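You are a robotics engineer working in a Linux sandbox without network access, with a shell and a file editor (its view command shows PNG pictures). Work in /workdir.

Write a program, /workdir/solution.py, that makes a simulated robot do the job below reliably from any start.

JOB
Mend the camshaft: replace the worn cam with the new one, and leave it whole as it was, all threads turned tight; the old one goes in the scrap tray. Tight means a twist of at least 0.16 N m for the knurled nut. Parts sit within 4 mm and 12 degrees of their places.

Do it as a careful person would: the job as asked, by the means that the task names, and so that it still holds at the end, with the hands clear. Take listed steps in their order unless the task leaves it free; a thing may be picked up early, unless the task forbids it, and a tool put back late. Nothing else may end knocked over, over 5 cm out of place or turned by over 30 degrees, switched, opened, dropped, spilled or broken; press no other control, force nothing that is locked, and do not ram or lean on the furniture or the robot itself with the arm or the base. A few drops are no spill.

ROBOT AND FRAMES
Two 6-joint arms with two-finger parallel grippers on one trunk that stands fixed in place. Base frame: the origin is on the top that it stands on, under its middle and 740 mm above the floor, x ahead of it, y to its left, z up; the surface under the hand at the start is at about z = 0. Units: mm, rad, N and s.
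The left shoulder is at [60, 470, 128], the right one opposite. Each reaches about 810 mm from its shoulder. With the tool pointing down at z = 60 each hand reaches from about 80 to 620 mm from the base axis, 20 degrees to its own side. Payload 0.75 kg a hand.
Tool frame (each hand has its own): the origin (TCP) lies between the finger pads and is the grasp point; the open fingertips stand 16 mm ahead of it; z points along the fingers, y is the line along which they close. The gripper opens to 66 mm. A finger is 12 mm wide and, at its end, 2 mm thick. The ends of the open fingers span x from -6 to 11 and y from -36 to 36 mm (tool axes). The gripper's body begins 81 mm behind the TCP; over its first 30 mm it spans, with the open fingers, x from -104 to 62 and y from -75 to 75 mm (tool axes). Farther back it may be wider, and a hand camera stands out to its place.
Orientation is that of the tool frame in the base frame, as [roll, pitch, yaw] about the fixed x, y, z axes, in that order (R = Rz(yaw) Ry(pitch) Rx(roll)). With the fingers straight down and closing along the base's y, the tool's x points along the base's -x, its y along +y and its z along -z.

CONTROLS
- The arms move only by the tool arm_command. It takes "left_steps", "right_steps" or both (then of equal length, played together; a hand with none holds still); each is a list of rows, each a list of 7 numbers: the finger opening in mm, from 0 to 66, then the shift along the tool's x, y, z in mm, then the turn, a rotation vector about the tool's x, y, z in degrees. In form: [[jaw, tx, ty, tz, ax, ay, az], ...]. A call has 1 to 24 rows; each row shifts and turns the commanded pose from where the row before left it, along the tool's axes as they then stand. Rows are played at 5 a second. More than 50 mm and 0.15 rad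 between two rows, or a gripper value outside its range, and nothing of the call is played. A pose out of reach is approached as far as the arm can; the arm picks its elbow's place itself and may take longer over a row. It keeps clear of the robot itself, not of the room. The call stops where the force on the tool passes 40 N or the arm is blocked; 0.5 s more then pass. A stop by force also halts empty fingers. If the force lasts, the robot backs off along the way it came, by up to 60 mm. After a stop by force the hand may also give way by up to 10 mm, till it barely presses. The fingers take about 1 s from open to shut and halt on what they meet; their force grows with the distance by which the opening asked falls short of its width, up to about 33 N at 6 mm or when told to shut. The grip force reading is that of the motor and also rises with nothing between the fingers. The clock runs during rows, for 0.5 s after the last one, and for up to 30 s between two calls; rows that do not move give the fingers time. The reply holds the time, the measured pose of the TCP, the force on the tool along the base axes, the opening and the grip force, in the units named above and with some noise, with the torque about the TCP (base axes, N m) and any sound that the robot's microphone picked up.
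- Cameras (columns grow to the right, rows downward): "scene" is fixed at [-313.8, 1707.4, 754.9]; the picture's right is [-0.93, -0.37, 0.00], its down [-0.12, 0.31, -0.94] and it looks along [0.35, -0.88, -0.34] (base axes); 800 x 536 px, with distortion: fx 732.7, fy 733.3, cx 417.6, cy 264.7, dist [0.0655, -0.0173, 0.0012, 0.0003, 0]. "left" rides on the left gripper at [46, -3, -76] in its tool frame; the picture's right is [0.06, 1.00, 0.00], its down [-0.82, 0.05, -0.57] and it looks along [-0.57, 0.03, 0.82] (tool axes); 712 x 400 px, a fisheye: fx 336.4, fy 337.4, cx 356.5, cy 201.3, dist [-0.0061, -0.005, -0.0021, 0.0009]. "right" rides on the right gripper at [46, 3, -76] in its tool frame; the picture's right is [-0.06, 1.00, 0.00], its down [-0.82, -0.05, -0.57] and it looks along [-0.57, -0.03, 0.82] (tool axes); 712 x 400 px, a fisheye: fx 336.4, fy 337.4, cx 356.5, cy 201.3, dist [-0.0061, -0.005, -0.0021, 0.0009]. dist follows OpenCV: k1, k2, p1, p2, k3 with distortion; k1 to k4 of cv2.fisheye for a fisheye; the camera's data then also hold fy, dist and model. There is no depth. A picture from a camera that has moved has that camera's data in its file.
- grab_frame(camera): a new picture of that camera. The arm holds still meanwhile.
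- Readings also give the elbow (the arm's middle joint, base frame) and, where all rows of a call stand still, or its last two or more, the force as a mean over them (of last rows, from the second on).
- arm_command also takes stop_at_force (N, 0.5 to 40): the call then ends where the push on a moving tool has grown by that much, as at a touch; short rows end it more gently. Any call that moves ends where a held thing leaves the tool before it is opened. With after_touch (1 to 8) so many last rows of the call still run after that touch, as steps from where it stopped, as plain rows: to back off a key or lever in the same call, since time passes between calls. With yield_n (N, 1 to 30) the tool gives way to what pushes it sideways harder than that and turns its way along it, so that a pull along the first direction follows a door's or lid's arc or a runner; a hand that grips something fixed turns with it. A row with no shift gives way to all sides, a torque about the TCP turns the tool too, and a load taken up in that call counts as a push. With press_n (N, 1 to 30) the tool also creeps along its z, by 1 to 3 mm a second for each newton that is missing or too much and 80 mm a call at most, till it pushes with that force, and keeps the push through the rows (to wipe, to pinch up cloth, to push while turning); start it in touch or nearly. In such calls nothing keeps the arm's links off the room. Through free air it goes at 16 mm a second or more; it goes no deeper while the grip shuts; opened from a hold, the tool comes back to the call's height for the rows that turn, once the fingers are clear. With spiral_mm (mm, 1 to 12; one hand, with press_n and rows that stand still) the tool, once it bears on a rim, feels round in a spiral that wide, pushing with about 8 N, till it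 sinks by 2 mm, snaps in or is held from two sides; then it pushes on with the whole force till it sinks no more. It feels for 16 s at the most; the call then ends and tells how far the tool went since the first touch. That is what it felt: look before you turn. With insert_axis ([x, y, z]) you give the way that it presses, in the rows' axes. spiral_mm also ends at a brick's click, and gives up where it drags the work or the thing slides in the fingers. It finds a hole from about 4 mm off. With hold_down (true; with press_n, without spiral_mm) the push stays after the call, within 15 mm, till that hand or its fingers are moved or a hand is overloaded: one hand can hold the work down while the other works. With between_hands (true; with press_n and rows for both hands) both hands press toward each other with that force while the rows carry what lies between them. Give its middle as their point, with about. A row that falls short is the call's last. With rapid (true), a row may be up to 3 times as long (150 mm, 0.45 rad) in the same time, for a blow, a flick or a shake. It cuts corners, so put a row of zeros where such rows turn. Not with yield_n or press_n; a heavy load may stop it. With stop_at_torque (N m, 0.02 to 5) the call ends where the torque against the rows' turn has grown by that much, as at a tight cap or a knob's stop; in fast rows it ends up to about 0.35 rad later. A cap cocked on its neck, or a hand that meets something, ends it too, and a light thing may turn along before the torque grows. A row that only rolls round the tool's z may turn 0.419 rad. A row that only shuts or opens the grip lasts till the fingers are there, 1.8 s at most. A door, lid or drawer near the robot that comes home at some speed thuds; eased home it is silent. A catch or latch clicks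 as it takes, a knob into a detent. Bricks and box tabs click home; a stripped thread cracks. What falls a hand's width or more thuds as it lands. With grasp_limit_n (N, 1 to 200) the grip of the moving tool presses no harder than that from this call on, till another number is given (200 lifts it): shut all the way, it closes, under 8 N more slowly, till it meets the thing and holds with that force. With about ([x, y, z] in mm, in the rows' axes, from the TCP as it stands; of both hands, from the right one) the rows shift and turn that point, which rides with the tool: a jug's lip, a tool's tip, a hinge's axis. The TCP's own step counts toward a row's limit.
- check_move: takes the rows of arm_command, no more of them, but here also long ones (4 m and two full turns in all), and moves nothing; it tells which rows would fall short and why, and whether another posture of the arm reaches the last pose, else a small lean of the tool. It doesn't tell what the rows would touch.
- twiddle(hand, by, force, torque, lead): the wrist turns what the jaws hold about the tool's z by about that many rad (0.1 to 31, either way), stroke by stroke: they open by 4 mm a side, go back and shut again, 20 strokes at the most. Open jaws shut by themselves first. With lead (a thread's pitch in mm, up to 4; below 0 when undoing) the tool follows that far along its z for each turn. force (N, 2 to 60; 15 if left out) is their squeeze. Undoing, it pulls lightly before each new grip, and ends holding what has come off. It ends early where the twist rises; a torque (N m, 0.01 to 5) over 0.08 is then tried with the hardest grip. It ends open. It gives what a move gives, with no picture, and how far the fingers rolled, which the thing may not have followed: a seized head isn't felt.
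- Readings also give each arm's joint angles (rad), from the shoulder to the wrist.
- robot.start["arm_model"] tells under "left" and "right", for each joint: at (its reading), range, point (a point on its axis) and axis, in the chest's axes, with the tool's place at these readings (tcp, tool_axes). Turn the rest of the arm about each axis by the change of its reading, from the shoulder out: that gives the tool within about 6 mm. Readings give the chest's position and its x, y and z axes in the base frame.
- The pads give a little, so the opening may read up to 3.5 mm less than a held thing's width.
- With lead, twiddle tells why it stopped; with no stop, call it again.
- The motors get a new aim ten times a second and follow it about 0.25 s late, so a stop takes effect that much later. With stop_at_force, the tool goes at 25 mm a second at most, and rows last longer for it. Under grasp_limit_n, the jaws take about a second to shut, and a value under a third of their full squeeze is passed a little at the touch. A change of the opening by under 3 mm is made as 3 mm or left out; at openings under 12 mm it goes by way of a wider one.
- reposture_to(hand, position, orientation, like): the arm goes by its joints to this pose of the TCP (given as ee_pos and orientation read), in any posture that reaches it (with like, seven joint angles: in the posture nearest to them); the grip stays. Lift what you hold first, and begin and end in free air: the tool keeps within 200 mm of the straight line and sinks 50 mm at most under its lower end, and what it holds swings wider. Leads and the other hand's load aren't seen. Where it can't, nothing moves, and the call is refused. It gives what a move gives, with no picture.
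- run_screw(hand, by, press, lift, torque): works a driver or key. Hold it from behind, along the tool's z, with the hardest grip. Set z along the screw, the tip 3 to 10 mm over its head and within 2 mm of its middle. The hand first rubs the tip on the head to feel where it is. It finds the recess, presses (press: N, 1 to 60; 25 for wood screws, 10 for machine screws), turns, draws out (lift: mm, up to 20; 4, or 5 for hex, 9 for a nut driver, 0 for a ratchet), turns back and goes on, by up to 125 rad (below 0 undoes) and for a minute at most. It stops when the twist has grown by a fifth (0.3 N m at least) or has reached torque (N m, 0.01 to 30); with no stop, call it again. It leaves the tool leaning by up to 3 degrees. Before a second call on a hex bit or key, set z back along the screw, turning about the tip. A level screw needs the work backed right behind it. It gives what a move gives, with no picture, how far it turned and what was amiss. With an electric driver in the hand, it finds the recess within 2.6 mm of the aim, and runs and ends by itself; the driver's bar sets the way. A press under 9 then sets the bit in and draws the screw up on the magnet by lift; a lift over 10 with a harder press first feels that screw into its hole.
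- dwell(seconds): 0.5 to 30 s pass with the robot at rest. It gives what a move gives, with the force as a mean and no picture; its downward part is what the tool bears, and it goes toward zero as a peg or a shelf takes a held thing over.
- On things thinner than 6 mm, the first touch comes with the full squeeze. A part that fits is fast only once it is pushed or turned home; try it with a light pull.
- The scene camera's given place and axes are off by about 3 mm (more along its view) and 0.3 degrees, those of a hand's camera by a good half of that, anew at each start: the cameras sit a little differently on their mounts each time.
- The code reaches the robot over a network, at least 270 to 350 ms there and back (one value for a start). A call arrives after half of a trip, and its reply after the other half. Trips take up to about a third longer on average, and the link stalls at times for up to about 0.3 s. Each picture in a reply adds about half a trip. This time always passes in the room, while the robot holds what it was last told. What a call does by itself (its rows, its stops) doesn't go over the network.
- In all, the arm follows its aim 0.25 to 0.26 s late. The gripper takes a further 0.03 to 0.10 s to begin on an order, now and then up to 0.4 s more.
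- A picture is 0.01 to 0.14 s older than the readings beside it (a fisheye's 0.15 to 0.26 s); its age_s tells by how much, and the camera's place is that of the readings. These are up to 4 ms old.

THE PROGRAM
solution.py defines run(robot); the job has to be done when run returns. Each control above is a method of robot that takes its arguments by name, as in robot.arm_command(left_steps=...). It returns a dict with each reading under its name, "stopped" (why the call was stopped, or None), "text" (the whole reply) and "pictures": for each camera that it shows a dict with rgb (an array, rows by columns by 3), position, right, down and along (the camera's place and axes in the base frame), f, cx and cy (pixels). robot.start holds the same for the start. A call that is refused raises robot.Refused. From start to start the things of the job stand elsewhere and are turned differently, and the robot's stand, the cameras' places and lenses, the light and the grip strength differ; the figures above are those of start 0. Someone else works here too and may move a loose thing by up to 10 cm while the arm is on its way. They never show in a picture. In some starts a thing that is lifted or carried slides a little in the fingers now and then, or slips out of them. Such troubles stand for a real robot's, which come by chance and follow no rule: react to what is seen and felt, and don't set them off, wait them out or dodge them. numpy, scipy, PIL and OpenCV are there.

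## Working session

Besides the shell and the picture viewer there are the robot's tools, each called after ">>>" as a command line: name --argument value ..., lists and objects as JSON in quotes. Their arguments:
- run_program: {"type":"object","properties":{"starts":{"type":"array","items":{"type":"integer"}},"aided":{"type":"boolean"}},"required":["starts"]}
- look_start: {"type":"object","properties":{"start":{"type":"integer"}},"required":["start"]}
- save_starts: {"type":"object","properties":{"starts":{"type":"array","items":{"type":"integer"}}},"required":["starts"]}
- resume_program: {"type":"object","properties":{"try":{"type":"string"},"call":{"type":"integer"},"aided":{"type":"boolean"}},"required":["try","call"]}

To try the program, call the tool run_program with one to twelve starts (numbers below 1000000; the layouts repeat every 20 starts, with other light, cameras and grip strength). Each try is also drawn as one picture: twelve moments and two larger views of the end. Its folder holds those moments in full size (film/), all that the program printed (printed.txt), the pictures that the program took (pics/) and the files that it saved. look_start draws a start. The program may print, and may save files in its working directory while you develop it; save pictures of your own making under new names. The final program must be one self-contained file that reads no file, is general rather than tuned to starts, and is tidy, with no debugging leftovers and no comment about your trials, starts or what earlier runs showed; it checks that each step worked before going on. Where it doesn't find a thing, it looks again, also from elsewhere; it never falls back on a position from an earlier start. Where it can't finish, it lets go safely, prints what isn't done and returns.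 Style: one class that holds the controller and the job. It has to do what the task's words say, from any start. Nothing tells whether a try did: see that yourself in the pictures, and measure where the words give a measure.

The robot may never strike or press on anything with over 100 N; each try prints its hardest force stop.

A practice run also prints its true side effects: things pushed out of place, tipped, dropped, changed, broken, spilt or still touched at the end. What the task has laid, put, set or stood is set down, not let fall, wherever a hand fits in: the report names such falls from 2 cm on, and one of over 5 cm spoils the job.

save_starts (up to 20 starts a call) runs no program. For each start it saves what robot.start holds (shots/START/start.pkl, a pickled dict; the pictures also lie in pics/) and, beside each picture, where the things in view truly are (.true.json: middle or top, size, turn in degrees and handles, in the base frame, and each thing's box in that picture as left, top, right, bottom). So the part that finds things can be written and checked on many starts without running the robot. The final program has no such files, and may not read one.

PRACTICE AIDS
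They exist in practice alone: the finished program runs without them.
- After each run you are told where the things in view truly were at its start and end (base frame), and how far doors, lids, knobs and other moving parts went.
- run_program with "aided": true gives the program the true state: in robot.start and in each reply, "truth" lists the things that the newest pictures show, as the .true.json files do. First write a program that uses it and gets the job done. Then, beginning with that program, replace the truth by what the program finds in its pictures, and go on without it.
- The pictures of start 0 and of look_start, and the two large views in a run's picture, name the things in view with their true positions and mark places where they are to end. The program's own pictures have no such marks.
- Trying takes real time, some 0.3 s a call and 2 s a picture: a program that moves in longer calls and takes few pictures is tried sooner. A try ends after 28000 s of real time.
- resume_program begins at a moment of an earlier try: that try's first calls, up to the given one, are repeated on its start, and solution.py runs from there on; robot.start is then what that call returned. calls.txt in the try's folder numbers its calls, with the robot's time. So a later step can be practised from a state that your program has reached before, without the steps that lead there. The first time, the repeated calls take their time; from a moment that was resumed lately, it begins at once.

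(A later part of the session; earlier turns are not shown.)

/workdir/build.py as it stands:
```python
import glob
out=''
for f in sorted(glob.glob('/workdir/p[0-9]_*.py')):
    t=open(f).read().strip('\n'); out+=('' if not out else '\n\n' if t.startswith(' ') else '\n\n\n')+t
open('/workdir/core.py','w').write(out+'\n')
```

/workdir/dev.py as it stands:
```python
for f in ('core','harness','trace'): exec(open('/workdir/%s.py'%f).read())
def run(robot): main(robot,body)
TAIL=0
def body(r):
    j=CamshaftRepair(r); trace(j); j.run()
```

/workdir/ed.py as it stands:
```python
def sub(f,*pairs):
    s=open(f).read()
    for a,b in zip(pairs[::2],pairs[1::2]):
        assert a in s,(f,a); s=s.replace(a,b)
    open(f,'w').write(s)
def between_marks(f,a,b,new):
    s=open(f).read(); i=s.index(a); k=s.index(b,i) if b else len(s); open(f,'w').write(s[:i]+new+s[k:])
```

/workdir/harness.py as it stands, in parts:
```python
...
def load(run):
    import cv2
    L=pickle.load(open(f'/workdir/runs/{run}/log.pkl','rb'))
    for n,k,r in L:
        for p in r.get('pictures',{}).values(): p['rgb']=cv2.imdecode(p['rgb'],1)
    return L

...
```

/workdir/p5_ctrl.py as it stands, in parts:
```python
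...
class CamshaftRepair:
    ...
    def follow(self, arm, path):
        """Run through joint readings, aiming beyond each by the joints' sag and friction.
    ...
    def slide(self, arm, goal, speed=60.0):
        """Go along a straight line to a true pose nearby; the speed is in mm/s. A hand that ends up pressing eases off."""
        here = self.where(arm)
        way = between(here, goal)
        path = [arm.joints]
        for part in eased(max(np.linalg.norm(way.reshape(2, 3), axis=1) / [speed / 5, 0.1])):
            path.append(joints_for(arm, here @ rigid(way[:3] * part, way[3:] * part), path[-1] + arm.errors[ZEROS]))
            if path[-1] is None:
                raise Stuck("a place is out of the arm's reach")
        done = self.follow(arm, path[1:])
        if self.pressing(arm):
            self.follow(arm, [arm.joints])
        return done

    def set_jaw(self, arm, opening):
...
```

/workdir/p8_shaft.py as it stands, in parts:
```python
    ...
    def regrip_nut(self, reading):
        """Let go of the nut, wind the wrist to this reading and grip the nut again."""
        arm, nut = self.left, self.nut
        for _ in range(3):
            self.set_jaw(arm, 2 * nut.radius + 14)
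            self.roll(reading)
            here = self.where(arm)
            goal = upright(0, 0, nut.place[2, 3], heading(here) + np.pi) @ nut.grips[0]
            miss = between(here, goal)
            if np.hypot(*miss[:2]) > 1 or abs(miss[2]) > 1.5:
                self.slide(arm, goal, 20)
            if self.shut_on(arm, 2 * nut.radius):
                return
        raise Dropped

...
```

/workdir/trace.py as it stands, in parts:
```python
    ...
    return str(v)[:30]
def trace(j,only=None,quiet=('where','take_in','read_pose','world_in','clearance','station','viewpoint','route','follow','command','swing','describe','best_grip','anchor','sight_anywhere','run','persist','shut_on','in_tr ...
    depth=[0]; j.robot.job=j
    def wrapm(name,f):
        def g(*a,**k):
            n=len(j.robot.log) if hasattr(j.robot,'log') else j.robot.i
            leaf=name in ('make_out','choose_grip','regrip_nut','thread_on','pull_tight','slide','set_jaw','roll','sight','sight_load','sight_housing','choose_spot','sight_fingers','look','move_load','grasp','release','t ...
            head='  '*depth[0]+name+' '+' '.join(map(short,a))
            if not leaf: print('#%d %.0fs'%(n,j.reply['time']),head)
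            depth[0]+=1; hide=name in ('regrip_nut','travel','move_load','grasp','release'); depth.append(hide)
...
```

View /workdir/runs/037_start4302/film.png

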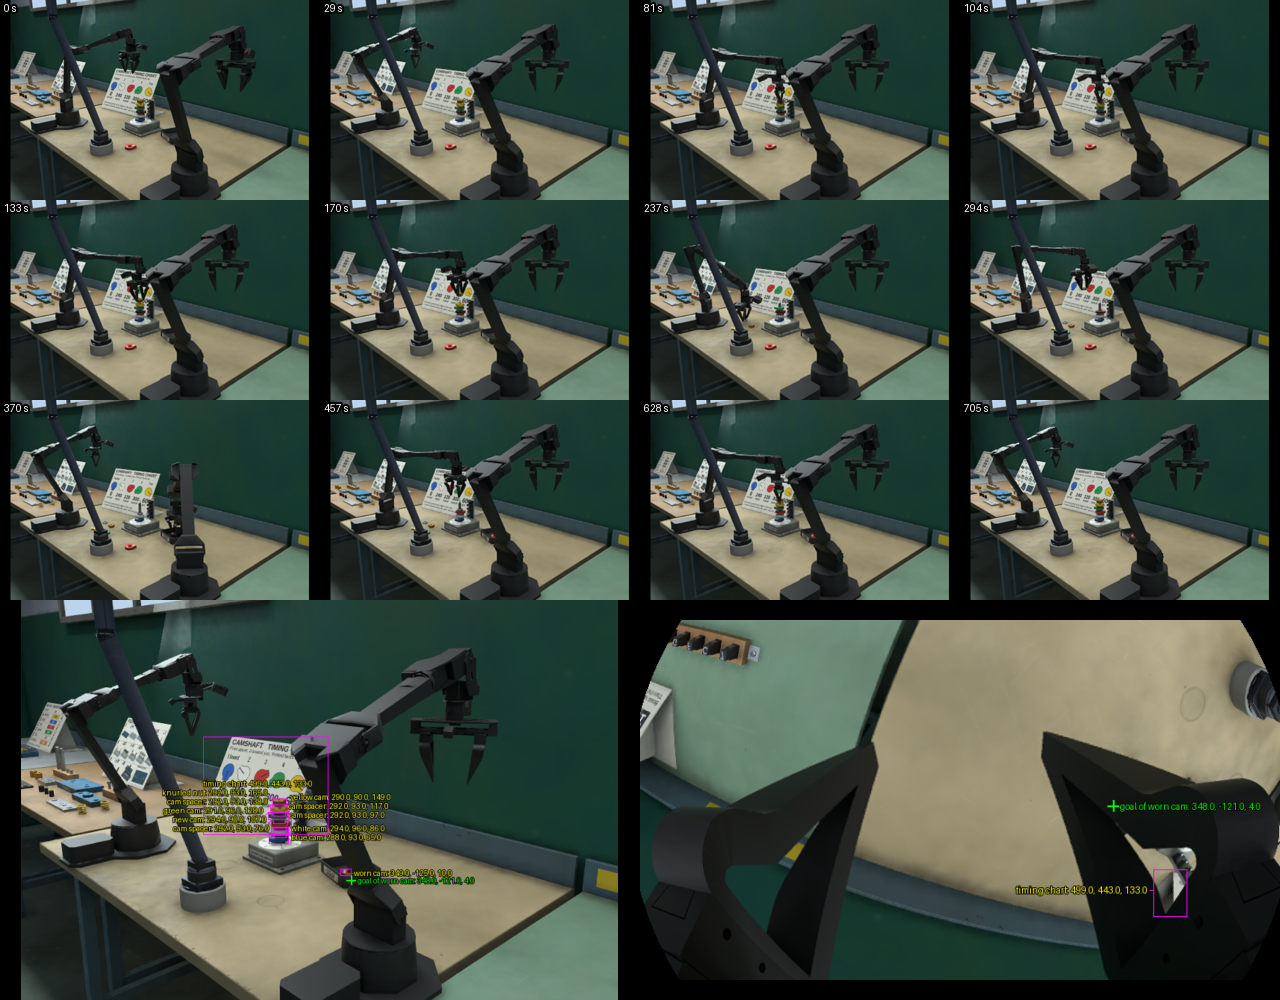

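```bash
cd /workdir; cat > nf.py <<'E'
import sys,re,pickle,numpy as np
from core import *
np.set_printoptions(precision=1,suppress=True,linewidth=200)
run=sys.argv[1]; L=pickle.load(open(f'runs/{run}/log.pkl','rb')); S=pickle.load(open(f'runs/{run}/states.pkl','rb'))
for m in range(int(sys.argv[2]),int(sys.argv[3])):
    n,k,r=L[m]; t=[t['centre'][:2] for t in r.get('truth',[]) if t['name']=='cam switch housing']
    st=k.get('left_steps'); a=S[m]['arms'][0]['aim'] if m in S else None
    print(m,n[:6],len(st) if st else '',np.sum(st,0)[1:] if st else '',st[0][0] if st else '','pos',np.array(r['left_ee_pos']),'aim-pos',a[:3,3]-r['left_ee_pos'] if a is not None else '','F',np.array(r['left_contact_force']),'T',r['left_torque'][2],t,'S' if r['stopped'] else '')
E
python3 nf.py 037_start4302 42 58; python3 nf.py 037_start4302 306 350
```

```text
42 arm_co 3 [ 2.9  2.4  4.5  0.3 -0.6 -0.3] 48.0 pos [290.   92.3 182.5] aim-pos [-0.  -3.   7.4] F [-4.   7.  -2.8] T 0.01 [[307.0, 90.0]] 
43 arm_co 1 [0. 0. 0. 0. 0. 0.] 0.0 pos [290.1  92.3 182.7] aim-pos [-0.1 -3.   7.2] F [-3.1  5.1 -1.1] T 0.0 [[307.0, 90.0]] 
44 arm_co 14 [   2.7   13.6    0.     0.     0.  -320. ] 0.0 pos [291.6  93.2 183.6] aim-pos [-0.2 -3.   6.2] F [ 0.7 -0.8  9.5] T -0.08 [[307.0, 90.0]] 
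45 arm_co 1 [0. 0. 0. 0. 0. 0.] 48.0 pos [292.7  91.7 183.6] aim-pos [-1.3 -1.5  6.2] F [ 1.  -2.   1.4] T -0.02 [[307.0, 90.0]] 
46 arm_co 14 [  0.    0.    0.    0.    0.  320.5] 48.0 pos [292.6  92.1 182. ] aim-pos [-1.2 -1.9  7.8] F [-0.4  1.5 -0.3] T -0.02 [[307.0, 90.0]] 
47 arm_co 3 [-4.7  0.7 -5.2 -0.2  0.3 -0.3] 48.0 pos [290.5  93.3 180.6] aim-pos [-3.1 -0.5 14.4] F [ 6.2 -9.1  1. ] T -0.03 [[307.0, 90.0]] 
48 arm_co 1 [0. 0. 0. 0. 0. 0.] 0.0 pos [289.   93.2 180.8] aim-pos [-1.6 -0.4 14.2] F [ 5.4 -9.3  2.9] T -0.01 [[307.0, 90.0]] 
49 arm_co 14 [   2.8   13.6    0.     0.     0.  -320.2] 0.0 pos [289.2  98.5 182.2] aim-pos [-0.4 -4.8 12.7] F [-0.1  0.2  4.7] T -0.05 [[305.0, 92.0]] 
50 arm_co 1 [0. 0. 0. 0. 0. 0.] 48.0 pos [290.   95.  182.3] aim-pos [-1.2 -1.3 12.6] F [ 4.1 -4.5  1. ] T 0.01 [[305.0, 92.0]] 
51 arm_co 14 [  0.    0.    0.    0.    0.  320.8] 48.0 pos [289.9  94.7 182.7] aim-pos [-1.1 -1.  12.2] F [ 2.7 -4.2  1.1] T 0.03 [[305.0, 92.0]] 
52 arm_co 3 [ 3.8  2.6  4.7  0.3 -0.5  0. ] 48.0 pos [290.1  92.5 183. ] aim-pos [ 0.  -3.4  7.4] F [-4.6  7.7 -3.4] T -0.02 [[305.0, 92.0]] 
53 arm_co 1 [0. 0. 0. 0. 0. 0.] 0.0 pos [290.7  92.6 183.3] aim-pos [-0.6 -3.5  7.1] F [-5.5  8.4  1. ] T -0.01 [[305.0, 92.0]] 
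54 arm_co 14 [   2.8   13.6    0.     0.     0.  -320.7] 0.0 pos [290.4  92.2 184. ] aim-pos [ 1.1 -2.2  6.3] F [ 0.3 -1.3  9.3] T -0.04 [[305.0, 92.0]] 
55 arm_co 1 [0. 0. 0. 0. 0. 0.] 48.0 pos [291.6  90.9 183.9] aim-pos [-0.1 -0.9  6.4] F [ 1.9 -2.6  1.8] T -0.01 [[305.0, 92.0]] 
56 arm_co 14 [  0.    0.    0.    0.    0.  320.4] 48.0 pos [291.6  90.9 181.2] aim-pos [-0.1 -0.9  9.1] F [-0.9 -1.4 -1.8] T 0.01 [[305.0, 92.0]] 
57 arm_co 3 [-4.6  0.  -8.5 -0.3  0.7 -0.2] 48.0 pos [290.4  93.2 183.9] aim-pos [-2.4 -0.  14.8] F [ 5.7 -9.2  2.4] T 0.0 [[305.0, 92.0]] 
306 arm_co 3 [-3.3  3.3 -3.5  0.2  0.4  0.4] 48.0 pos [289.6  95.6 187.2] aim-pos [-2.2 -1.5 13.5] F [ 6.4 -8.8  3. ] T -0.01 [[305.0, 92.0]] 
307 arm_co 1 [0. 0. 0. 0. 0. 0.] 0.0 pos [289.6  95.6 187.4] aim-pos [-2.2 -1.5 13.3] F [ 5.8 -8.5  2.8] T -0.05 [[305.0, 92.0]] 
308 arm_co 14 [  2.8 -13.6   1.5   0.    0.  320.8] 0.0 pos [288.   94.6 186.7] aim-pos [-2.  -1.5 12.6] F [ 5.3 -7.8  2.2] T 0.02 [[305.0, 92.0]] 
309 arm_co 1 [0. 0. 0. 0. 0. 0.] 48.0 pos [287.8  94.7 186.1] aim-pos [-1.8 -1.6 13.2] F [ 6.6 -8.9  2.2] T -0.01 [[305.0, 92.0]] 
310 arm_co 14 [   0.     0.     0.     0.     0.  -320.8] 48.0 pos [286.8  95.3 186.4] aim-pos [-0.8 -2.2 12.9] F [-0.2 -1.1 -1.5] T 0.02 [[305.0, 92.0]] 
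311 arm_co 3 [ 2.6 -4.3  3.  -0.1 -0.4  0.2] 48.0 pos [289.   94.2 189.4] aim-pos [ 1.7 -2.8  6.9] F [-3.6  6.6 -4.1] T 0.03 [[305.0, 92.0]] 
312 arm_co 1 [0. 0. 0. 0. 0. 0.] 0.0 pos [289.7  94.3 189.5] aim-pos [ 1.  -2.9  6.8] F [-2.1  5.5  0.8] T 0.04 [[305.0, 92.0]] 
313 arm_co 14 [  2.8 -13.6   1.5   0.    0.  320.5] 0.0 pos [289.2  93.8 188.3] aim-pos [ 0.1 -3.4  6.6] F [ 1.8 -0.9  8.1] T 0.0 [[305.0, 92.0]] 
314 arm_co 1 [0. 0. 0. 0. 0. 0.] 48.0 pos [289.9  92.6 188.3] aim-pos [-0.6 -2.2  6.6] F [ 1.7 -3.3  2.2] T 0.01 [[305.0, 92.0]] 
315 arm_co 14 [   0.     0.     0.     0.     0.  -320.8] 48.0 pos [290.2  92.2 187.1] aim-pos [-0.9 -1.8  7.8] F [ 4.3 -6.1  3.1] T -0.01 [[305.0, 92.0]] 
316 arm_co 3 [-4.8  0.  -4.2  0.1  0.2  0.5] 48.0 pos [289.1  94.9 185.4] aim-pos [-0.8  0.4 13.4] F [ 5.8 -9.3  1.7] T -0.02 [[305.0, 92.0]] 
317 arm_co 1 [0. 0. 0. 0. 0. 0.] 0.0 pos [289.4  95.9 185.4] aim-pos [-1.1 -0.6 13.4] F [  6.8 -11.3   1. ] T -0.02 [[305.0, 92.0]] 
318 arm_co 14 [  2.8 -13.6   1.5   0.    0.  320.4] 0.0 pos [287.7  95.3 185. ] aim-pos [-0.9 -1.  12.4] F [ 6.3 -9.2  3. ] T 0.01 [[304.0, 93.0]] 
319 arm_co 1 [0. 0. 0. 0. 0. 0.] 48.0 pos [287.6  95.5 184.5] aim-pos [-0.8 -1.2 12.9] F [ 5.7 -9.3  2.8] T -0.01 [[304.0, 93.0]] 
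320 arm_co 14 [   0.     0.     0.     0.     0.  -320.8] 48.0 pos [287.5  96.1 184.7] aim-pos [-0.7 -1.8 12.7] F [ 3.  -4.7  0. ] T 0.04 [[304.0, 93.0]] 
321 arm_co 3 [ 3.9 -3.5  4.6 -0.1 -0.3  0.4] 48.0 pos [288.6  94.9 186.8] aim-pos [ 2.4 -3.9  6.1] F [-4.4  6.8 -1.7] T 0.0 [[304.0, 93.0]] 
322 arm_co 1 [0. 0. 0. 0. 0. 0.] 0.0 pos [289.7  94.2 186.8] aim-pos [ 1.3 -3.2  6.1] F [-4.6  4.8 -0.1] T 0.02 [[304.0, 93.0]] 
323 arm_co 14 [  2.8 -13.6   1.5   0.    0.  320.3] 0.0 pos [289.1  93.8 185.8] aim-pos [ 0.4 -3.7  5.6] F [ 0.5 -1.7 10.3] T -0.03 [[304.0, 93.0]] 
324 arm_co 1 [0. 0. 0. 0. 0. 0.] 48.0 pos [289.9  92.7 185.8] aim-pos [-0.4 -2.6  5.6] F [ 1.  -3.1  2.4] T -0.02 [[304.0, 93.0]] 
325 arm_co 14 [   0.     0.     0.     0.     0.  -320.8] 48.0 pos [289.7  92.5 185. ] aim-pos [-0.2 -2.4  6.4] F [ 2.  -1.3  1.4] T -0.04 [[304.0, 93.0]] 
326 arm_co 3 [-4.8  0.1 -5.4  0.1  0.4  0.1] 48.0 pos [288.5  94.9 183.5] aim-pos [-0.1  0.1 13.1] F [ 6.3 -9.1  1.9] T 0.0 [[304.0, 93.0]] 
327 arm_co 1 [0. 0. 0. 0. 0. 0.] 0.0 pos [289.5  95.5 183.8] aim-pos [-1.1 -0.5 12.8] F [  7.1 -11.4   1.7] T 0.05 [[304.0, 93.0]] 
328 arm_co 14 [  2.8 -13.6   1.5   0.    0.  320.6] 0.0 pos [288.6  94.4 183. ] aim-pos [-1.6 -0.4 12.2] F [ 4.5 -8.2  0. ] T 0.04 [[304.0, 93.0]] 
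329 arm_co 1 [0. 0. 0. 0. 0. 0.] 48.0 pos [288.5  94.7 183.1] aim-pos [-1.5 -0.7 12.1] F [ 4.3 -6.   0.8] T 0.01 [[304.0, 93.0]] 
330 arm_co 14 [   0.     0.     0.     0.     0.  -320.5] 48.0 pos [288.   95.7 182.4] aim-pos [-1.  -1.7 12.8] F [ 4.8 -6.5  0.8] T 0.01 [[304.0, 93.0]] 
331 arm_co 3 [ 3.1 -3.2  4.2 -0.1 -0.4 -0.1] 48.0 pos [288.1  95.5 182.8] aim-pos [ 2.7 -4.   8.2] F [-3.4  4.8 -2.5] T 0.01 [[304.0, 93.0]] 
332 arm_co 1 [0. 0. 0. 0. 0. 0.] 0.0 pos [289.3  94.9 185.3] aim-pos [ 1.5 -3.4  5.7] F [-4.9  5.9 -0.5] T 0.07 [[304.0, 93.0]] 
333 arm_co 24 [  0.6  -8.4   0.9   0.    0.  192.3] 0.0 pos [289.8  91.7 184.8] aim-pos [ 1.5 -5.2  5.5] F [-4.5  7.5  1.3] T 0.05 [[304.0, 93.0]] 
334 arm_co 16 [  0.4  -5.6   0.6   0.    0.  128.2] 0.0 pos [288.7  94.3 184.4] aim-pos [ 0.6 -3.8  5.2] F [-0.2  1.1  4.7] T 0.02 [[304.0, 93.0]] 
335 arm_co 1 [0. 0. 0. 0. 0. 0.] 48.0 pos [290.5  92.2 184.3] aim-pos [-1.2 -1.7  5.3] F [ 1.4 -1.2  1.3] T -0.01 [[304.0, 93.0]] 
336 arm_co 14 [   0.     0.     0.     0.     0.  -320.5] 48.0 pos [290.4  92.4 184.1] aim-pos [-1.1 -1.9  5.5] F [ 3.3 -5.8  3.6] T 0.03 [[304.0, 93.0]] 
337 arm_co 3 [-3.8 -0.2 -5.   0.2  0.6 -0. ] 48.0 pos [289.3  94.7 182.9] aim-pos [-0.5 -0.2 11.5] F [ 6.1 -8.9  1.8] T 0.03 [[304.0, 93.0]] 
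338 arm_co 1 [0. 0. 0. 0. 0. 0.] 0.0 pos [289.4  95.2 183.2] aim-pos [-0.6 -0.7 11.2] F [ 5.  -8.   0.9] T 0.05 [[304.0, 93.0]] 
339 arm_co 24 [  0.6  -8.4   0.9   0.    0.  192.5] 0.0 pos [289.8  91.6 183.3] aim-pos [-0.5 -2.1 10.5] F [-1.5  2.4 -6.8] T 0.03 [[304.0, 93.0]] 
340 arm_co 16 [  0.4  -5.6   0.6   0.    0.  128.3] 0.0 pos [288.6  92.3 183.1] aim-pos [-0.4 -2.9  8.8] F [ 1.6 -1.4  1. ] T -0.29 [[304.0, 93.0]] S
341 repost    pos [288.6  92.3 183.1] aim-pos [-0.4 -2.9  8.8] F [ 0.4  0.7 -0.6] T -0.02 [[304.0, 93.0]] 
342 arm_co 1 [ 0.  -0.1  0.   0.   0.   2.9] 0.0 pos [288.6  92.3 183.1] aim-pos [-0.5 -2.8  8.8] F [-3.   3.9 -0.3] T 0.31 [[304.0, 93.0]] 
343 arm_co 1 [ 0.  -0.1  0.   0.   0.   2.9] 0.0 pos [288.6  92.4 183.1] aim-pos [-0.6 -2.8  8.7] F [-2.6  5.4 -0.3] T 0.36 [[304.0, 93.0]] 
344 arm_co 1 [0. 0. 0. 0. 0. 0.] 48.0 pos [288.4  92.1 183.2] aim-pos [-0.4 -2.5  8.6] F [-2.   3.1 -1.5] T 0.0 [[304.0, 93.0]] 
345 arm_co 11 [   0.     0.     0.     0.     0.  -239.3] 48.0 pos [287.4  90.6 183.3] aim-pos [ 0.6 -1.   8.5] F [ 0.  -0.4  0.6] T 0.02 [[304.0, 93.0]] 
346 arm_co 4 [-5.2 -2.1 -1.2  0.4  0.2  0.3] 48.0 pos [288.4  93.4 179.8] aim-pos [ 0.5  1.8 12.9] F [ 5.2 -9.5  2.7] T 0.0 [[304.0, 93.0]] 
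347 arm_co 1 [0. 0. 0. 0. 0. 0.] 0.0 pos [289.7  94.2 179.1] aim-pos [-0.8  1.  13.6] F [  7.  -11.    2.6] T 0.02 [[304.0, 93.0]] 
348 arm_co 1 [ 0.  -0.1  0.   0.   0.   2.9] 0.0 pos [289.8  94.2 179.1] aim-pos [-0.8  1.  13.6] F [  5.6 -10.9   2.5] T 0.32 [[304.0, 93.0]] 
349 arm_co 1 [0. 0. 0. 0. 0. 0.] 66.0 pos [289.5  95.9 179.3] aim-pos [-0.5 -0.7 13.4] F [ 1.6 -2.7 -1.6] T -0.01 [[304.0, 93.0]] 
```

```bash
cd /workdir; python3 - <<'E'
from ed import *
sub('p8_shaft.py','''                self.slide(arm, goal, 20)
''','''                self.slide(arm, goal, 20)
                self.relax(arm)
''')
sub('p5_ctrl.py','''            self.follow(arm, [arm.joints])
        return done
''','''            self.relax(arm)
        return done

    def relax(self, arm):
        """Aim at where the hand is, so that it strains in no direction."""
        self.follow(arm, [arm.joints])
''')
sub('trace.py',"'pressing',","'pressing','relax',")
E
python3 build.py; cp dev.py solution.py
```

```text
(no output)
```

>>> run_program --starts '[4302,4504,5211,5312,5413,5514,5615,5716,5817,5918,6019,6120]' --aided true

```text
start 4302: the program ran to its end; ended at 772 s after 392 calls; force stops 0; side effects: none; picture: runs/038_start4302/film.png
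truly, at the start (base frame, mm): blue cam middle [291.0, 90.0, 65.0], turned -90.0 degrees; cam spacer middle [295.0, 90.0, 76.0], turned -90.0 degrees; white cam middle [297.0, 93.0, 86.0], turned 150.0 degrees; cam spacer middle [295.0, 90.0, 97.0], turned -90.0 degrees; new cam middle [116.0, -59.0, 6.0], turned 70.0 degrees; cam spacer middle [295.0, 90.0, 117.0], turned -90.0 degrees; green cam middle [293.0, 93.0, 128.0], turned -150.0 degrees; cam spacer middle [295.0, 90.0, 138.0], turned -90.0 degrees; yellow cam middle [293.0, 87.0, 149.0], turned -30.0 degrees; knurled nut middle [295.0, 90.0, 165.0], turned -90.0 degrees; worn cam middle [297.0, 87.0, 107.0], turned 30.0 degrees; scrap tray top [347.0, -124.0, 4.0], turned -108.0 degrees; cam switch housing middle [307.0, 90.0, 85.0], turned -90.0 degrees; timing chart middle [499.0, 443.0, 133.0], turned -83.0 degrees; scrap tray middle [347.0, -124.0, 18.0], turned -108.0 degrees
truly, at the end (base frame, mm): blue cam middle [291.0, 90.0, 65.0], turned -90.0 degrees; cam spacer middle [295.0, 90.0, 76.0], turned -90.0 degrees; white cam middle [297.0, 94.0, 86.0], turned 150.0 degrees; cam spacer middle [295.0, 90.0, 97.0], turned -90.0 degrees; new cam middle [297.0, 87.0, 107.0], turned 31.0 degrees; cam spacer middle [295.0, 91.0, 117.0], turned -91.0 degrees; green cam middle [293.0, 94.0, 128.0], turned -149.0 degrees; cam spacer middle [295.0, 90.0, 138.0], turned -142.0 degrees; yellow cam middle [293.0, 87.0, 149.0], turned -30.0 degrees; knurled nut middle [295.0, 90.0, 165.0], turned -155.0 degrees; worn cam middle [349.0, -127.0, 10.0], turned 40.0 degrees; scrap tray top [347.0, -124.0, 4.0], turned -108.0 degrees; timing chart middle [499.0, 443.0, 133.0], turned -83.0 degrees

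start 4504: the program ran to its end; ended at 789 s after 402 calls; force stops 0; side effects: none; picture: runs/038_start4504/film.png
truly, at the start (base frame, mm): blue cam middle [191.0, 90.0, 65.0], turned -90.0 degrees; cam spacer middle [195.0, 90.0, 76.0], turned -90.0 degrees; white cam middle [197.0, 93.0, 86.0], turned 150.0 degrees; cam spacer middle [195.0, 90.0, 97.0], turned -90.0 degrees; new cam middle [40.0, -146.0, 6.0], turned -8.0 degrees; cam spacer middle [195.0, 90.0, 117.0], turned -90.0 degrees; green cam middle [193.0, 93.0, 128.0], turned -150.0 degrees; cam spacer middle [195.0, 90.0, 138.0], turned -90.0 degrees; yellow cam middle [193.0, 87.0, 149.0], turned -30.0 degrees; knurled nut middle [195.0, 90.0, 165.0], turned -90.0 degrees; worn cam middle [197.0, 87.0, 107.0], turned 30.0 degrees; scrap tray top [370.0, -232.0, 4.0], turned -75.0 degrees; cam switch housing middle [207.0, 90.0, 85.0], turned -90.0 degrees; timing chart middle [437.0, 343.0, 133.0], turned -92.0 degrees; scrap tray middle [370.0, -232.0, 18.0], turned -75.0 degrees
truly, at the end (base frame, mm): blue cam middle [191.0, 90.0, 65.0], turned -90.0 degrees; cam spacer middle [195.0, 90.0, 76.0], turned -90.0 degrees; white cam middle [197.0, 93.0, 86.0], turned 150.0 degrees; cam spacer middle [195.0, 90.0, 97.0], turned -90.0 degrees; new cam middle [197.0, 86.0, 107.0], turned 30.0 degrees; cam spacer middle [195.0, 91.0, 118.0], turned -90.0 degrees; green cam middle [193.0, 94.0, 128.0], turned -150.0 degrees; cam spacer middle [194.0, 90.0, 139.0], turned -90.0 degrees; yellow cam middle [193.0, 86.0, 149.0], turned -31.0 degrees; knurled nut middle [195.0, 90.0, 163.0], turned 162.0 degrees; worn cam middle [376.0, -233.0, 10.0], turned 81.0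 degrees; timing chart middle [437.0, 343.0, 133.0], turned -92.0 degrees; scrap tray middle [370.0, -232.0, 18.0], turned -75.0 degrees

start 5211: the program ran to its end; ended at 774 s after 376 calls; force stops 0; side effects: none; picture: runs/038_start5211/film.png
truly, at the start (base frame, mm): blue cam middle [241.0, 90.0, 65.0], turned -90.0 degrees; white cam middle [247.0, 94.0, 86.0], turned 150.0 degrees; new cam middle [155.0, -82.0, 6.0], turned -75.0 degrees; green cam middle [243.0, 94.0, 128.0], turned -150.0 degrees; yellow cam middle [243.0, 87.0, 149.0], turned -30.0 degrees; knurled nut middle [245.0, 90.0, 165.0], turned -90.0 degrees; worn cam middle [247.0, 87.0, 107.0], turned 30.0 degrees; scrap tray top [423.0, -234.0, 4.0], turned -125.0 degrees; cam switch housing middle [257.0, 90.0, 85.0], turned -90.0 degrees; scrap tray middle [423.0, -234.0, 18.0], turned -125.0 degrees
truly, at the end (base frame, mm): blue cam middle [241.0, 91.0, 65.0], turned -90.0 degrees; white cam middle [247.0, 94.0, 86.0], turned 150.0 degrees; new cam middle [246.0, 87.0, 107.0], turned 31.0 degrees; green cam middle [242.0, 94.0, 128.0], turned -150.0 degrees; yellow cam middle [242.0, 87.0, 149.0], turned -31.0 degrees; knurled nut middle [244.0, 91.0, 163.0], turned -97.0 degrees; worn cam middle [425.0, -237.0, 10.0], turned 51.0 degrees; scrap tray top [423.0, -234.0, 4.0], turned -125.0 degrees; timing chart middle [484.0, 448.0, 133.0], turned -87.0 degrees; scrap tray middle [423.0, -234.0, 18.0], turned -125.0 degrees

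start 5312: the program ran to its end; ended at 727 s after 367 calls; force stops 1, the hardest at 40 N; side effects: none; picture: runs/038_start5312/film.png
truly, at the start (base frame, mm): blue cam middle [191.0, 90.0, 65.0], turned -90.0 degrees; cam spacer middle [195.0, 90.0, 76.0], turned -90.0 degrees; white cam middle [197.0, 93.0, 86.0], turned 150.0 degrees; cam spacer middle [195.0, 90.0, 97.0], turned -90.0 degrees; new cam middle [149.0, -64.0, 6.0], turned -11.0 degrees; cam spacer middle [195.0, 90.0, 117.0], turned -90.0 degrees; green cam middle [193.0, 93.0, 128.0], turned -150.0 degrees; cam spacer middle [195.0, 90.0, 138.0], turned -90.0 degrees; yellow cam middle [193.0, 87.0, 149.0], turned -30.0 degrees; knurled nut middle [195.0, 90.0, 165.0], turned -90.0 degrees; worn cam middle [197.0, 87.0, 107.0], turned 30.0 degrees; scrap tray top [211.0, -242.0, 4.0], turned -78.0 degrees; timing chart middle [462.0, 318.0, 133.0], turned -87.0 degrees; cam switch housing middle [207.0, 90.0, 85.0], turned -90.0 degrees; scrap tray middle [211.0, -242.0, 18.0], turned -78.0 degrees
truly, at the end (base frame, mm): blue cam middle [191.0, 90.0, 65.0], turned -90.0 degrees; cam spacer middle [195.0, 90.0, 76.0], turned -90.0 degrees; white cam middle [197.0, 93.0, 86.0], turned 150.0 degrees; cam spacer middle [195.0, 90.0, 97.0], turned -90.0 degrees; new cam middle [197.0, 86.0, 107.0], turned 31.0 degrees; cam spacer middle [195.0, 89.0, 117.0], turned 150.0 degrees; green cam middle [193.0, 93.0, 128.0], turned -149.0 degrees; cam spacer middle [195.0, 90.0, 138.0], turned -86.0 degrees; yellow cam middle [193.0, 86.0, 149.0], turned -31.0 degrees; knurled nut middle [195.0, 90.0, 165.0], turned -143.0 degrees; worn cam middle [211.0, -236.0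, 10.0], turned 101.0 degrees; scrap tray top [208.0, -238.0, 4.0], turned -78.0 degrees; timing chart middle [462.0, 318.0, 133.0], turned -87.0 degrees; scrap tray middle [208.0, -238.0, 18.0], turned -78.0 degrees

start 5413: the program ran to its end; ended at 818 s after 428 calls; force stops 0; side effects: none; picture: runs/038_start5413/film.png
truly, at the start (base frame, mm): blue cam middle [341.0, 40.0, 65.0], turned -90.0 degrees; cam spacer middle [345.0, 40.0, 76.0], turned -90.0 degrees; white cam middle [347.0, 44.0, 86.0], turned 150.0 degrees; cam spacer middle [345.0, 40.0, 97.0], turned -90.0 degrees; new cam middle [369.0, -116.0, 6.0], turned 146.0 degrees; cam spacer middle [345.0, 40.0, 117.0], turned -90.0 degrees; green cam middle [343.0, 44.0, 128.0], turned -150.0 degrees; cam spacer middle [345.0, 40.0, 138.0], turned -90.0 degrees; yellow cam middle [343.0, 37.0, 149.0], turned -30.0 degrees; knurled nut middle [345.0, 40.0, 165.0], turned -90.0 degrees; worn cam middle [347.0, 37.0, 107.0], turned 30.0 degrees; scrap tray top [174.0, -131.0, 4.0], turned -126.0 degrees; scrap tray middle [174.0, -131.0, 18.0], turned -126.0 degrees; cam switch housing middle [357.0, 40.0, 85.0], turned -90.0 degrees
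truly, at the end (base frame, mm): blue cam middle [341.0, 40.0, 65.0], turned -90.0 degrees; cam spacer middle [345.0, 40.0, 76.0], turned -90.0 degrees; white cam middle [347.0, 44.0, 86.0], turned 150.0 degrees; cam spacer middle [345.0, 40.0, 97.0], turned -89.0 degrees; new cam middle [347.0, 37.0, 107.0], turned 31.0 degrees; cam spacer middle [344.0, 41.0, 117.0], turned -90.0 degrees; green cam middle [343.0, 44.0, 128.0], turned -149.0 degrees; cam spacer middle [344.0, 40.0, 138.0], turned -95.0 degrees; yellow cam middle [343.0, 37.0, 149.0], turned -30.0 degrees; knurled nut middle [345.0, 40.0, 165.0], turned 136.0 degrees; worn cam middle [168.0, -133.0, 10.0], turned -149.0 degrees; scrap tray top [171.0, -136.0, 4.0], turned -126.0 degrees

start 5514: the program ran to its end; ended at 605 s after 269 calls; force stops 0; side effects: none; picture: runs/038_start5514/film.png
truly, at the start (base frame, mm): blue cam middle [141.0, 40.0, 65.0], turned -90.0 degrees; cam spacer middle [145.0, 40.0, 76.0], turned -90.0 degrees; white cam middle [147.0, 43.0, 86.0], turned 150.0 degrees; cam spacer middle [145.0, 40.0, 97.0], turned -90.0 degrees; new cam middle [4.0, -112.0, 6.0], turned -58.0 degrees; cam spacer middle [145.0, 40.0, 117.0], turned -90.0 degrees; green cam middle [143.0, 43.0, 128.0], turned -150.0 degrees; cam spacer middle [145.0, 40.0, 138.0], turned -90.0 degrees; yellow cam middle [143.0, 37.0, 149.0], turned -30.0 degrees; knurled nut middle [145.0, 40.0, 165.0], turned -90.0 degrees; worn cam middle [147.0, 37.0, 107.0], turned 30.0 degrees; scrap tray top [257.0, -194.0, 4.0], turned -90.0 degrees; cam switch housing middle [157.0, 40.0, 85.0], turned -90.0 degrees; scrap tray middle [257.0, -194.0, 18.0], turned -90.0 degrees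; timing chart middle [370.0, 327.0, 133.0], turned -94.0 degrees
truly, at the end (base frame, mm): blue cam middle [141.0, 40.0, 65.0], turned -90.0 degrees; cam spacer middle [145.0, 40.0, 76.0], turned -90.0 degrees; white cam middle [147.0, 43.0, 86.0], turned 150.0 degrees; cam spacer middle [145.0, 40.0, 97.0], turned -90.0 degrees; new cam middle [-41.0, -86.0, 6.0], turned -57.0 degrees; cam spacer middle [-50.0, 269.0, 5.0], turned 149.0 degrees; green cam middle [165.0, 294.0, 6.0], turned 60.0 degrees; cam spacer middle [9.0, 193.0, 5.0], turned 173.0 degrees; yellow cam middle [53.0, 269.0, 6.0], turned -150.0 degrees; knurled nut middle [115.0, 207.0, 9.0], turned 108.0 degrees; worn cam middle [262.0, -197.0, 10.0], turned 61.0 degrees; scrap tray top [257.0, -194.0, 4.0], turned -90.0 degrees; timing chart middle [370.0, 327.0, 133.0], turned -94.0 degrees; scrap tray middle [257.0, -194.0, 18.0], turned -90.0 degrees
Stopped: the new cam cannot be found. Not done: fit the new cam, put back the lower spacer, put back the green cam, put back the upper spacer, put back the yellow cam, tighten the nut.

start 5615: the program ran to its end; ended at 753 s after 377 calls; force stops 0; side effects: none; picture: runs/038_start5615/film.png
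truly, at the start (base frame, mm): blue cam middle [291.0, 90.0, 65.0], turned -90.0 degrees; cam spacer middle [295.0, 90.0, 76.0], turned -90.0 degrees; white cam middle [297.0, 93.0, 86.0], turned 150.0 degrees; cam spacer middle [295.0, 90.0, 97.0], turned -90.0 degrees; new cam middle [152.0, 2.0, 6.0], turned 76.0 degrees; cam spacer middle [295.0, 90.0, 117.0], turned -90.0 degrees; green cam middle [293.0, 93.0, 128.0], turned -150.0 degrees; cam spacer middle [295.0, 90.0, 138.0], turned -90.0 degrees; yellow cam middle [293.0, 87.0, 149.0], turned -30.0 degrees; knurled nut middle [295.0, 90.0, 165.0], turned -90.0 degrees; worn cam middle [297.0, 87.0, 107.0], turned 30.0 degrees; scrap tray top [435.0, -154.0, 4.0], turned -77.0 degrees; cam switch housing middle [307.0, 90.0, 85.0], turned -90.0 degrees; timing chart middle [539.0, 327.0, 133.0], turned -91.0 degrees
truly, at the end (base frame, mm): blue cam middle [291.0, 90.0, 65.0], turned -90.0 degrees; cam spacer middle [295.0, 90.0, 76.0], turned -90.0 degrees; white cam middle [297.0, 94.0, 86.0], turned 150.0 degrees; cam spacer middle [295.0, 90.0, 97.0], turned -90.0 degrees; new cam middle [297.0, 87.0, 107.0], turned 31.0 degrees; cam spacer middle [295.0, 90.0, 117.0], turned -105.0 degrees; green cam middle [293.0, 94.0, 128.0], turned -149.0 degrees; cam spacer middle [295.0, 90.0, 138.0], turned -100.0 degrees; yellow cam middle [293.0, 87.0, 149.0], turned -31.0 degrees; knurled nut middle [295.0, 90.0, 165.0], turned -51.0 degrees; worn cam middle [434.0, -157.0, 10.0], turned -21.0 degrees; timing chart middle [539.0, 327.0, 133.0], turned -91.0 degrees

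start 5716: the program ran to its end; ended at 822 s after 421 calls; force stops 0; side effects: none; picture: runs/038_start5716/film.png
truly, at the start (base frame, mm): blue cam middle [291.0, 90.0, 65.0], turned -90.0 degrees; cam spacer middle [295.0, 90.0, 76.0], turned -90.0 degrees; white cam middle [297.0, 94.0, 86.0], turned 150.0 degrees; cam spacer middle [295.0, 90.0, 97.0], turned -90.0 degrees; new cam middle [116.0, -27.0, 6.0], turned -81.0 degrees; cam spacer middle [295.0, 90.0, 117.0], turned -90.0 degrees; green cam middle [293.0, 94.0, 128.0], turned -150.0 degrees; cam spacer middle [295.0, 90.0, 138.0], turned -90.0 degrees; yellow cam middle [293.0, 87.0, 149.0], turned -30.0 degrees; knurled nut middle [295.0, 90.0, 165.0], turned -90.0 degrees; worn cam middle [297.0, 87.0, 107.0], turned 30.0 degrees; scrap tray top [353.0, -261.0, 4.0], turned -123.0 degrees; cam switch housing middle [307.0, 90.0, 85.0], turned -90.0 degrees; scrap tray middle [353.0, -261.0, 18.0], turned -123.0 degrees
truly, at the end (base frame, mm): blue cam middle [291.0, 90.0, 65.0], turned -90.0 degrees; cam spacer middle [295.0, 90.0, 76.0], turned -90.0 degrees; white cam middle [297.0, 94.0, 86.0], turned 150.0 degrees; cam spacer middle [295.0, 90.0, 97.0], turned -90.0 degrees; new cam middle [296.0, 87.0, 107.0], turned 31.0 degrees; cam spacer middle [294.0, 91.0, 117.0], turned 179.0 degrees; green cam middle [292.0, 94.0, 128.0], turned -150.0 degrees; cam spacer middle [294.0, 91.0, 138.0], turned -86.0 degrees; yellow cam middle [292.0, 87.0, 149.0], turned -30.0 degrees; knurled nut middle [295.0, 90.0, 165.0], turned -162.0 degrees; worn cam middle [356.0, -259.0, 10.0], turned 33.0 degrees; scrap tray top [357.0, -254.0, 4.0], turned -123.0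 degrees; timing chart middle [478.0, 442.0, 133.0], turned -74.0 degrees; scrap tray middle [357.0, -254.0, 18.0], turned -123.0 degrees
#205 DROPPED in slide (-253 150 117.3 0) 414.8
#329 DROPPED in slide (-88 147 56.0 -60) 638.3

start 5817: the program ran to its end; ended at 699 s after 367 calls; force stops 0; side effects: none; picture: runs/038_start5817/film.png
truly, at the start (base frame, mm): blue cam middle [291.0, 90.0, 65.0], turned -90.0 degrees; white cam middle [297.0, 93.0, 86.0], turned 150.0 degrees; new cam middle [115.0, -99.0, 6.0], turned 1.0 degrees; green cam middle [293.0, 93.0, 128.0], turned -150.0 degrees; yellow cam middle [293.0, 87.0, 149.0], turned -30.0 degrees; knurled nut middle [295.0, 90.0, 165.0], turned -90.0 degrees; worn cam middle [297.0, 87.0, 107.0], turned 30.0 degrees; scrap tray top [401.0, -219.0, 4.0], turned -70.0 degrees; cam switch housing middle [307.0, 90.0, 85.0], turned -90.0 degrees; scrap tray middle [401.0, -219.0, 18.0], turned -70.0 degrees
truly, at the end (base frame, mm): blue cam middle [291.0, 90.0, 65.0], turned -90.0 degrees; white cam middle [297.0, 93.0, 86.0], turned 150.0 degrees; new cam middle [297.0, 86.0, 107.0], turned 31.0 degrees; green cam middle [293.0, 93.0, 128.0], turned -150.0 degrees; yellow cam middle [293.0, 86.0, 149.0], turned -31.0 degrees; knurled nut middle [295.0, 90.0, 165.0], turned -154.0 degrees; worn cam middle [408.0, -219.0, 10.0], turned 109.0 degrees; scrap tray top [401.0, -222.0, 4.0], turned -70.0 degrees; timing chart middle [527.0, 428.0, 133.0], turned -83.0 degrees; scrap tray middle [401.0, -222.0, 18.0], turned -70.0 degrees

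start 5918: the program ran to its end; ended at 808 s after 398 calls; force stops 0; side effects: none; picture: runs/038_start5918/film.png
truly, at the start (base frame, mm): blue cam middle [191.0, 90.0, 65.0], turned -90.0 degrees; cam spacer middle [195.0, 90.0, 76.0], turned -90.0 degrees; white cam middle [197.0, 93.0, 86.0], turned 150.0 degrees; cam spacer middle [195.0, 90.0, 97.0], turned -90.0 degrees; new cam middle [319.0, -61.0, 6.0], turned 25.0 degrees; cam spacer middle [195.0, 90.0, 117.0], turned -90.0 degrees; green cam middle [193.0, 93.0, 128.0], turned -150.0 degrees; cam spacer middle [195.0, 90.0, 138.0], turned -90.0 degrees; yellow cam middle [193.0, 87.0, 149.0], turned -30.0 degrees; knurled nut middle [195.0, 90.0, 165.0], turned -90.0 degrees; worn cam middle [197.0, 87.0, 107.0], turned 30.0 degrees; scrap tray top [117.0, -141.0, 4.0], turned -89.0 degrees; cam switch housing middle [207.0, 90.0, 85.0], turned -90.0 degrees; scrap tray middle [117.0, -141.0, 18.0], turned -89.0 degrees; timing chart middle [403.0, 458.0, 133.0], turned -81.0 degrees
truly, at the end (base frame, mm): blue cam middle [189.0, 92.0, 65.0], turned -91.0 degrees; cam spacer middle [193.0, 92.0, 76.0], turned -91.0 degrees; white cam middle [195.0, 96.0, 86.0], turned 149.0 degrees; cam spacer middle [193.0, 92.0, 97.0], turned -91.0 degrees; new cam middle [195.0, 89.0, 107.0], turned 30.0 degrees; cam spacer middle [193.0, 93.0, 118.0], turned -66.0 degrees; green cam middle [191.0, 96.0, 128.0], turned -151.0 degrees; cam spacer middle [193.0, 93.0, 139.0], turned -130.0 degrees; yellow cam middle [191.0, 89.0, 149.0], turned -32.0 degrees; knurled nut middle [193.0, 92.0, 163.0], turned 151.0 degrees; worn cam middle [112.0, -142.0, 10.0], turned -90.0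 degrees; scrap tray top [117.0, -146.0, 4.0], turned -89.0 degrees; timing chart middle [403.0, 458.0, 133.0], turned -81.0 degrees

start 6019: the program ran to its end; ended at 761 s after 376 calls; force stops 0; side effects: none; picture: runs/038_start6019/film.png
truly, at the start (base frame, mm): blue cam middle [191.0, 90.0, 65.0], turned -90.0 degrees; cam spacer middle [195.0, 90.0, 76.0], turned -90.0 degrees; white cam middle [197.0, 93.0, 86.0], turned 150.0 degrees; cam spacer middle [195.0, 90.0, 97.0], turned -90.0 degrees; new cam middle [237.0, -65.0, 6.0], turned -168.0 degrees; cam spacer middle [195.0, 90.0, 117.0], turned -90.0 degrees; green cam middle [193.0, 93.0, 128.0], turned -150.0 degrees; cam spacer middle [195.0, 90.0, 138.0], turned -90.0 degrees; yellow cam middle [193.0, 87.0, 149.0], turned -30.0 degrees; knurled nut middle [195.0, 90.0, 165.0], turned -90.0 degrees; worn cam middle [197.0, 87.0, 107.0], turned 30.0 degrees; scrap tray top [145.0, -209.0, 4.0], turned -114.0 degrees; timing chart middle [351.0, 431.0, 133.0], turned -79.0 degrees; cam switch housing middle [207.0, 90.0, 85.0], turned -90.0 degrees; scrap tray middle [145.0, -209.0, 18.0], turned -114.0 degrees
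truly, at the end (base frame, mm): blue cam middle [191.0, 90.0, 65.0], turned -90.0 degrees; cam spacer middle [195.0, 90.0, 76.0], turned -90.0 degrees; white cam middle [197.0, 93.0, 86.0], turned 150.0 degrees; cam spacer middle [195.0, 90.0, 97.0], turned -90.0 degrees; new cam middle [197.0, 86.0, 107.0], turned 30.0 degrees; cam spacer middle [195.0, 90.0, 117.0], turned -77.0 degrees; green cam middle [193.0, 93.0, 128.0], turned -150.0 degrees; cam spacer middle [194.0, 90.0, 138.0], turned -90.0 degrees; yellow cam middle [193.0, 86.0, 149.0], turned -30.0 degrees; knurled nut middle [195.0, 90.0, 165.0], turned -142.0 degrees; worn cam middle [141.0, -208.0, 10.0], turned -140.0 degrees; scrap tray top [145.0, -209.0, 4.0], turned -114.0 degrees; timing chart middle [351.0, 431.0, 133.0], turned -79.0 degrees; scrap tray middle [145.0, -209.0, 18.0], turned -114.0 degrees

start 6120: the program ran to its end; ended at 747 s after 384 calls; force stops 0; side effects: none; picture: runs/038_start6120/film.png
truly, at the start (base frame, mm): blue cam middle [241.0, 90.0, 65.0], turned -90.0 degrees; cam spacer middle [245.0, 90.0, 76.0], turned -90.0 degrees; white cam middle [247.0, 93.0, 86.0], turned 150.0 degrees; cam spacer middle [245.0, 90.0, 97.0], turned -90.0 degrees; new cam middle [215.0, -130.0, 6.0], turned 144.0 degrees; cam spacer middle [245.0, 90.0, 117.0], turned -90.0 degrees; green cam middle [243.0, 93.0, 128.0], turned -150.0 degrees; cam spacer middle [245.0, 90.0, 138.0], turned -90.0 degrees; yellow cam middle [243.0, 87.0, 149.0], turned -30.0 degrees; knurled nut middle [245.0, 90.0, 165.0], turned -90.0 degrees; worn cam middle [247.0, 87.0, 107.0], turned 30.0 degrees; scrap tray top [415.0, -130.0, 4.0], turned -110.0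 degrees; cam switch housing middle [257.0, 90.0, 85.0], turned -90.0 degrees; timing chart middle [410.0, 460.0, 133.0], turned -108.0 degrees
truly, at the end (base frame, mm): blue cam middle [241.0, 90.0, 65.0], turned -90.0 degrees; cam spacer middle [245.0, 90.0, 76.0], turned -90.0 degrees; white cam middle [247.0, 94.0, 86.0], turned 150.0 degrees; cam spacer middle [245.0, 90.0, 97.0], turned -90.0 degrees; new cam middle [247.0, 87.0, 107.0], turned 31.0 degrees; cam spacer middle [244.0, 90.0, 117.0], turned -90.0 degrees; green cam middle [243.0, 94.0, 128.0], turned -149.0 degrees; cam spacer middle [244.0, 90.0, 138.0], turned -91.0 degrees; yellow cam middle [243.0, 87.0, 149.0], turned -30.0 degrees; knurled nut middle [245.0, 90.0, 165.0], turned -146.0 degrees; worn cam middle [425.0, -141.0, 10.0], turned 41.0 degrees; scrap tray top [415.0, -130.0, 4.0], turned -110.0 degrees; timing chart middle [410.0, 460.0, 133.0], turned -108.0 degrees
```

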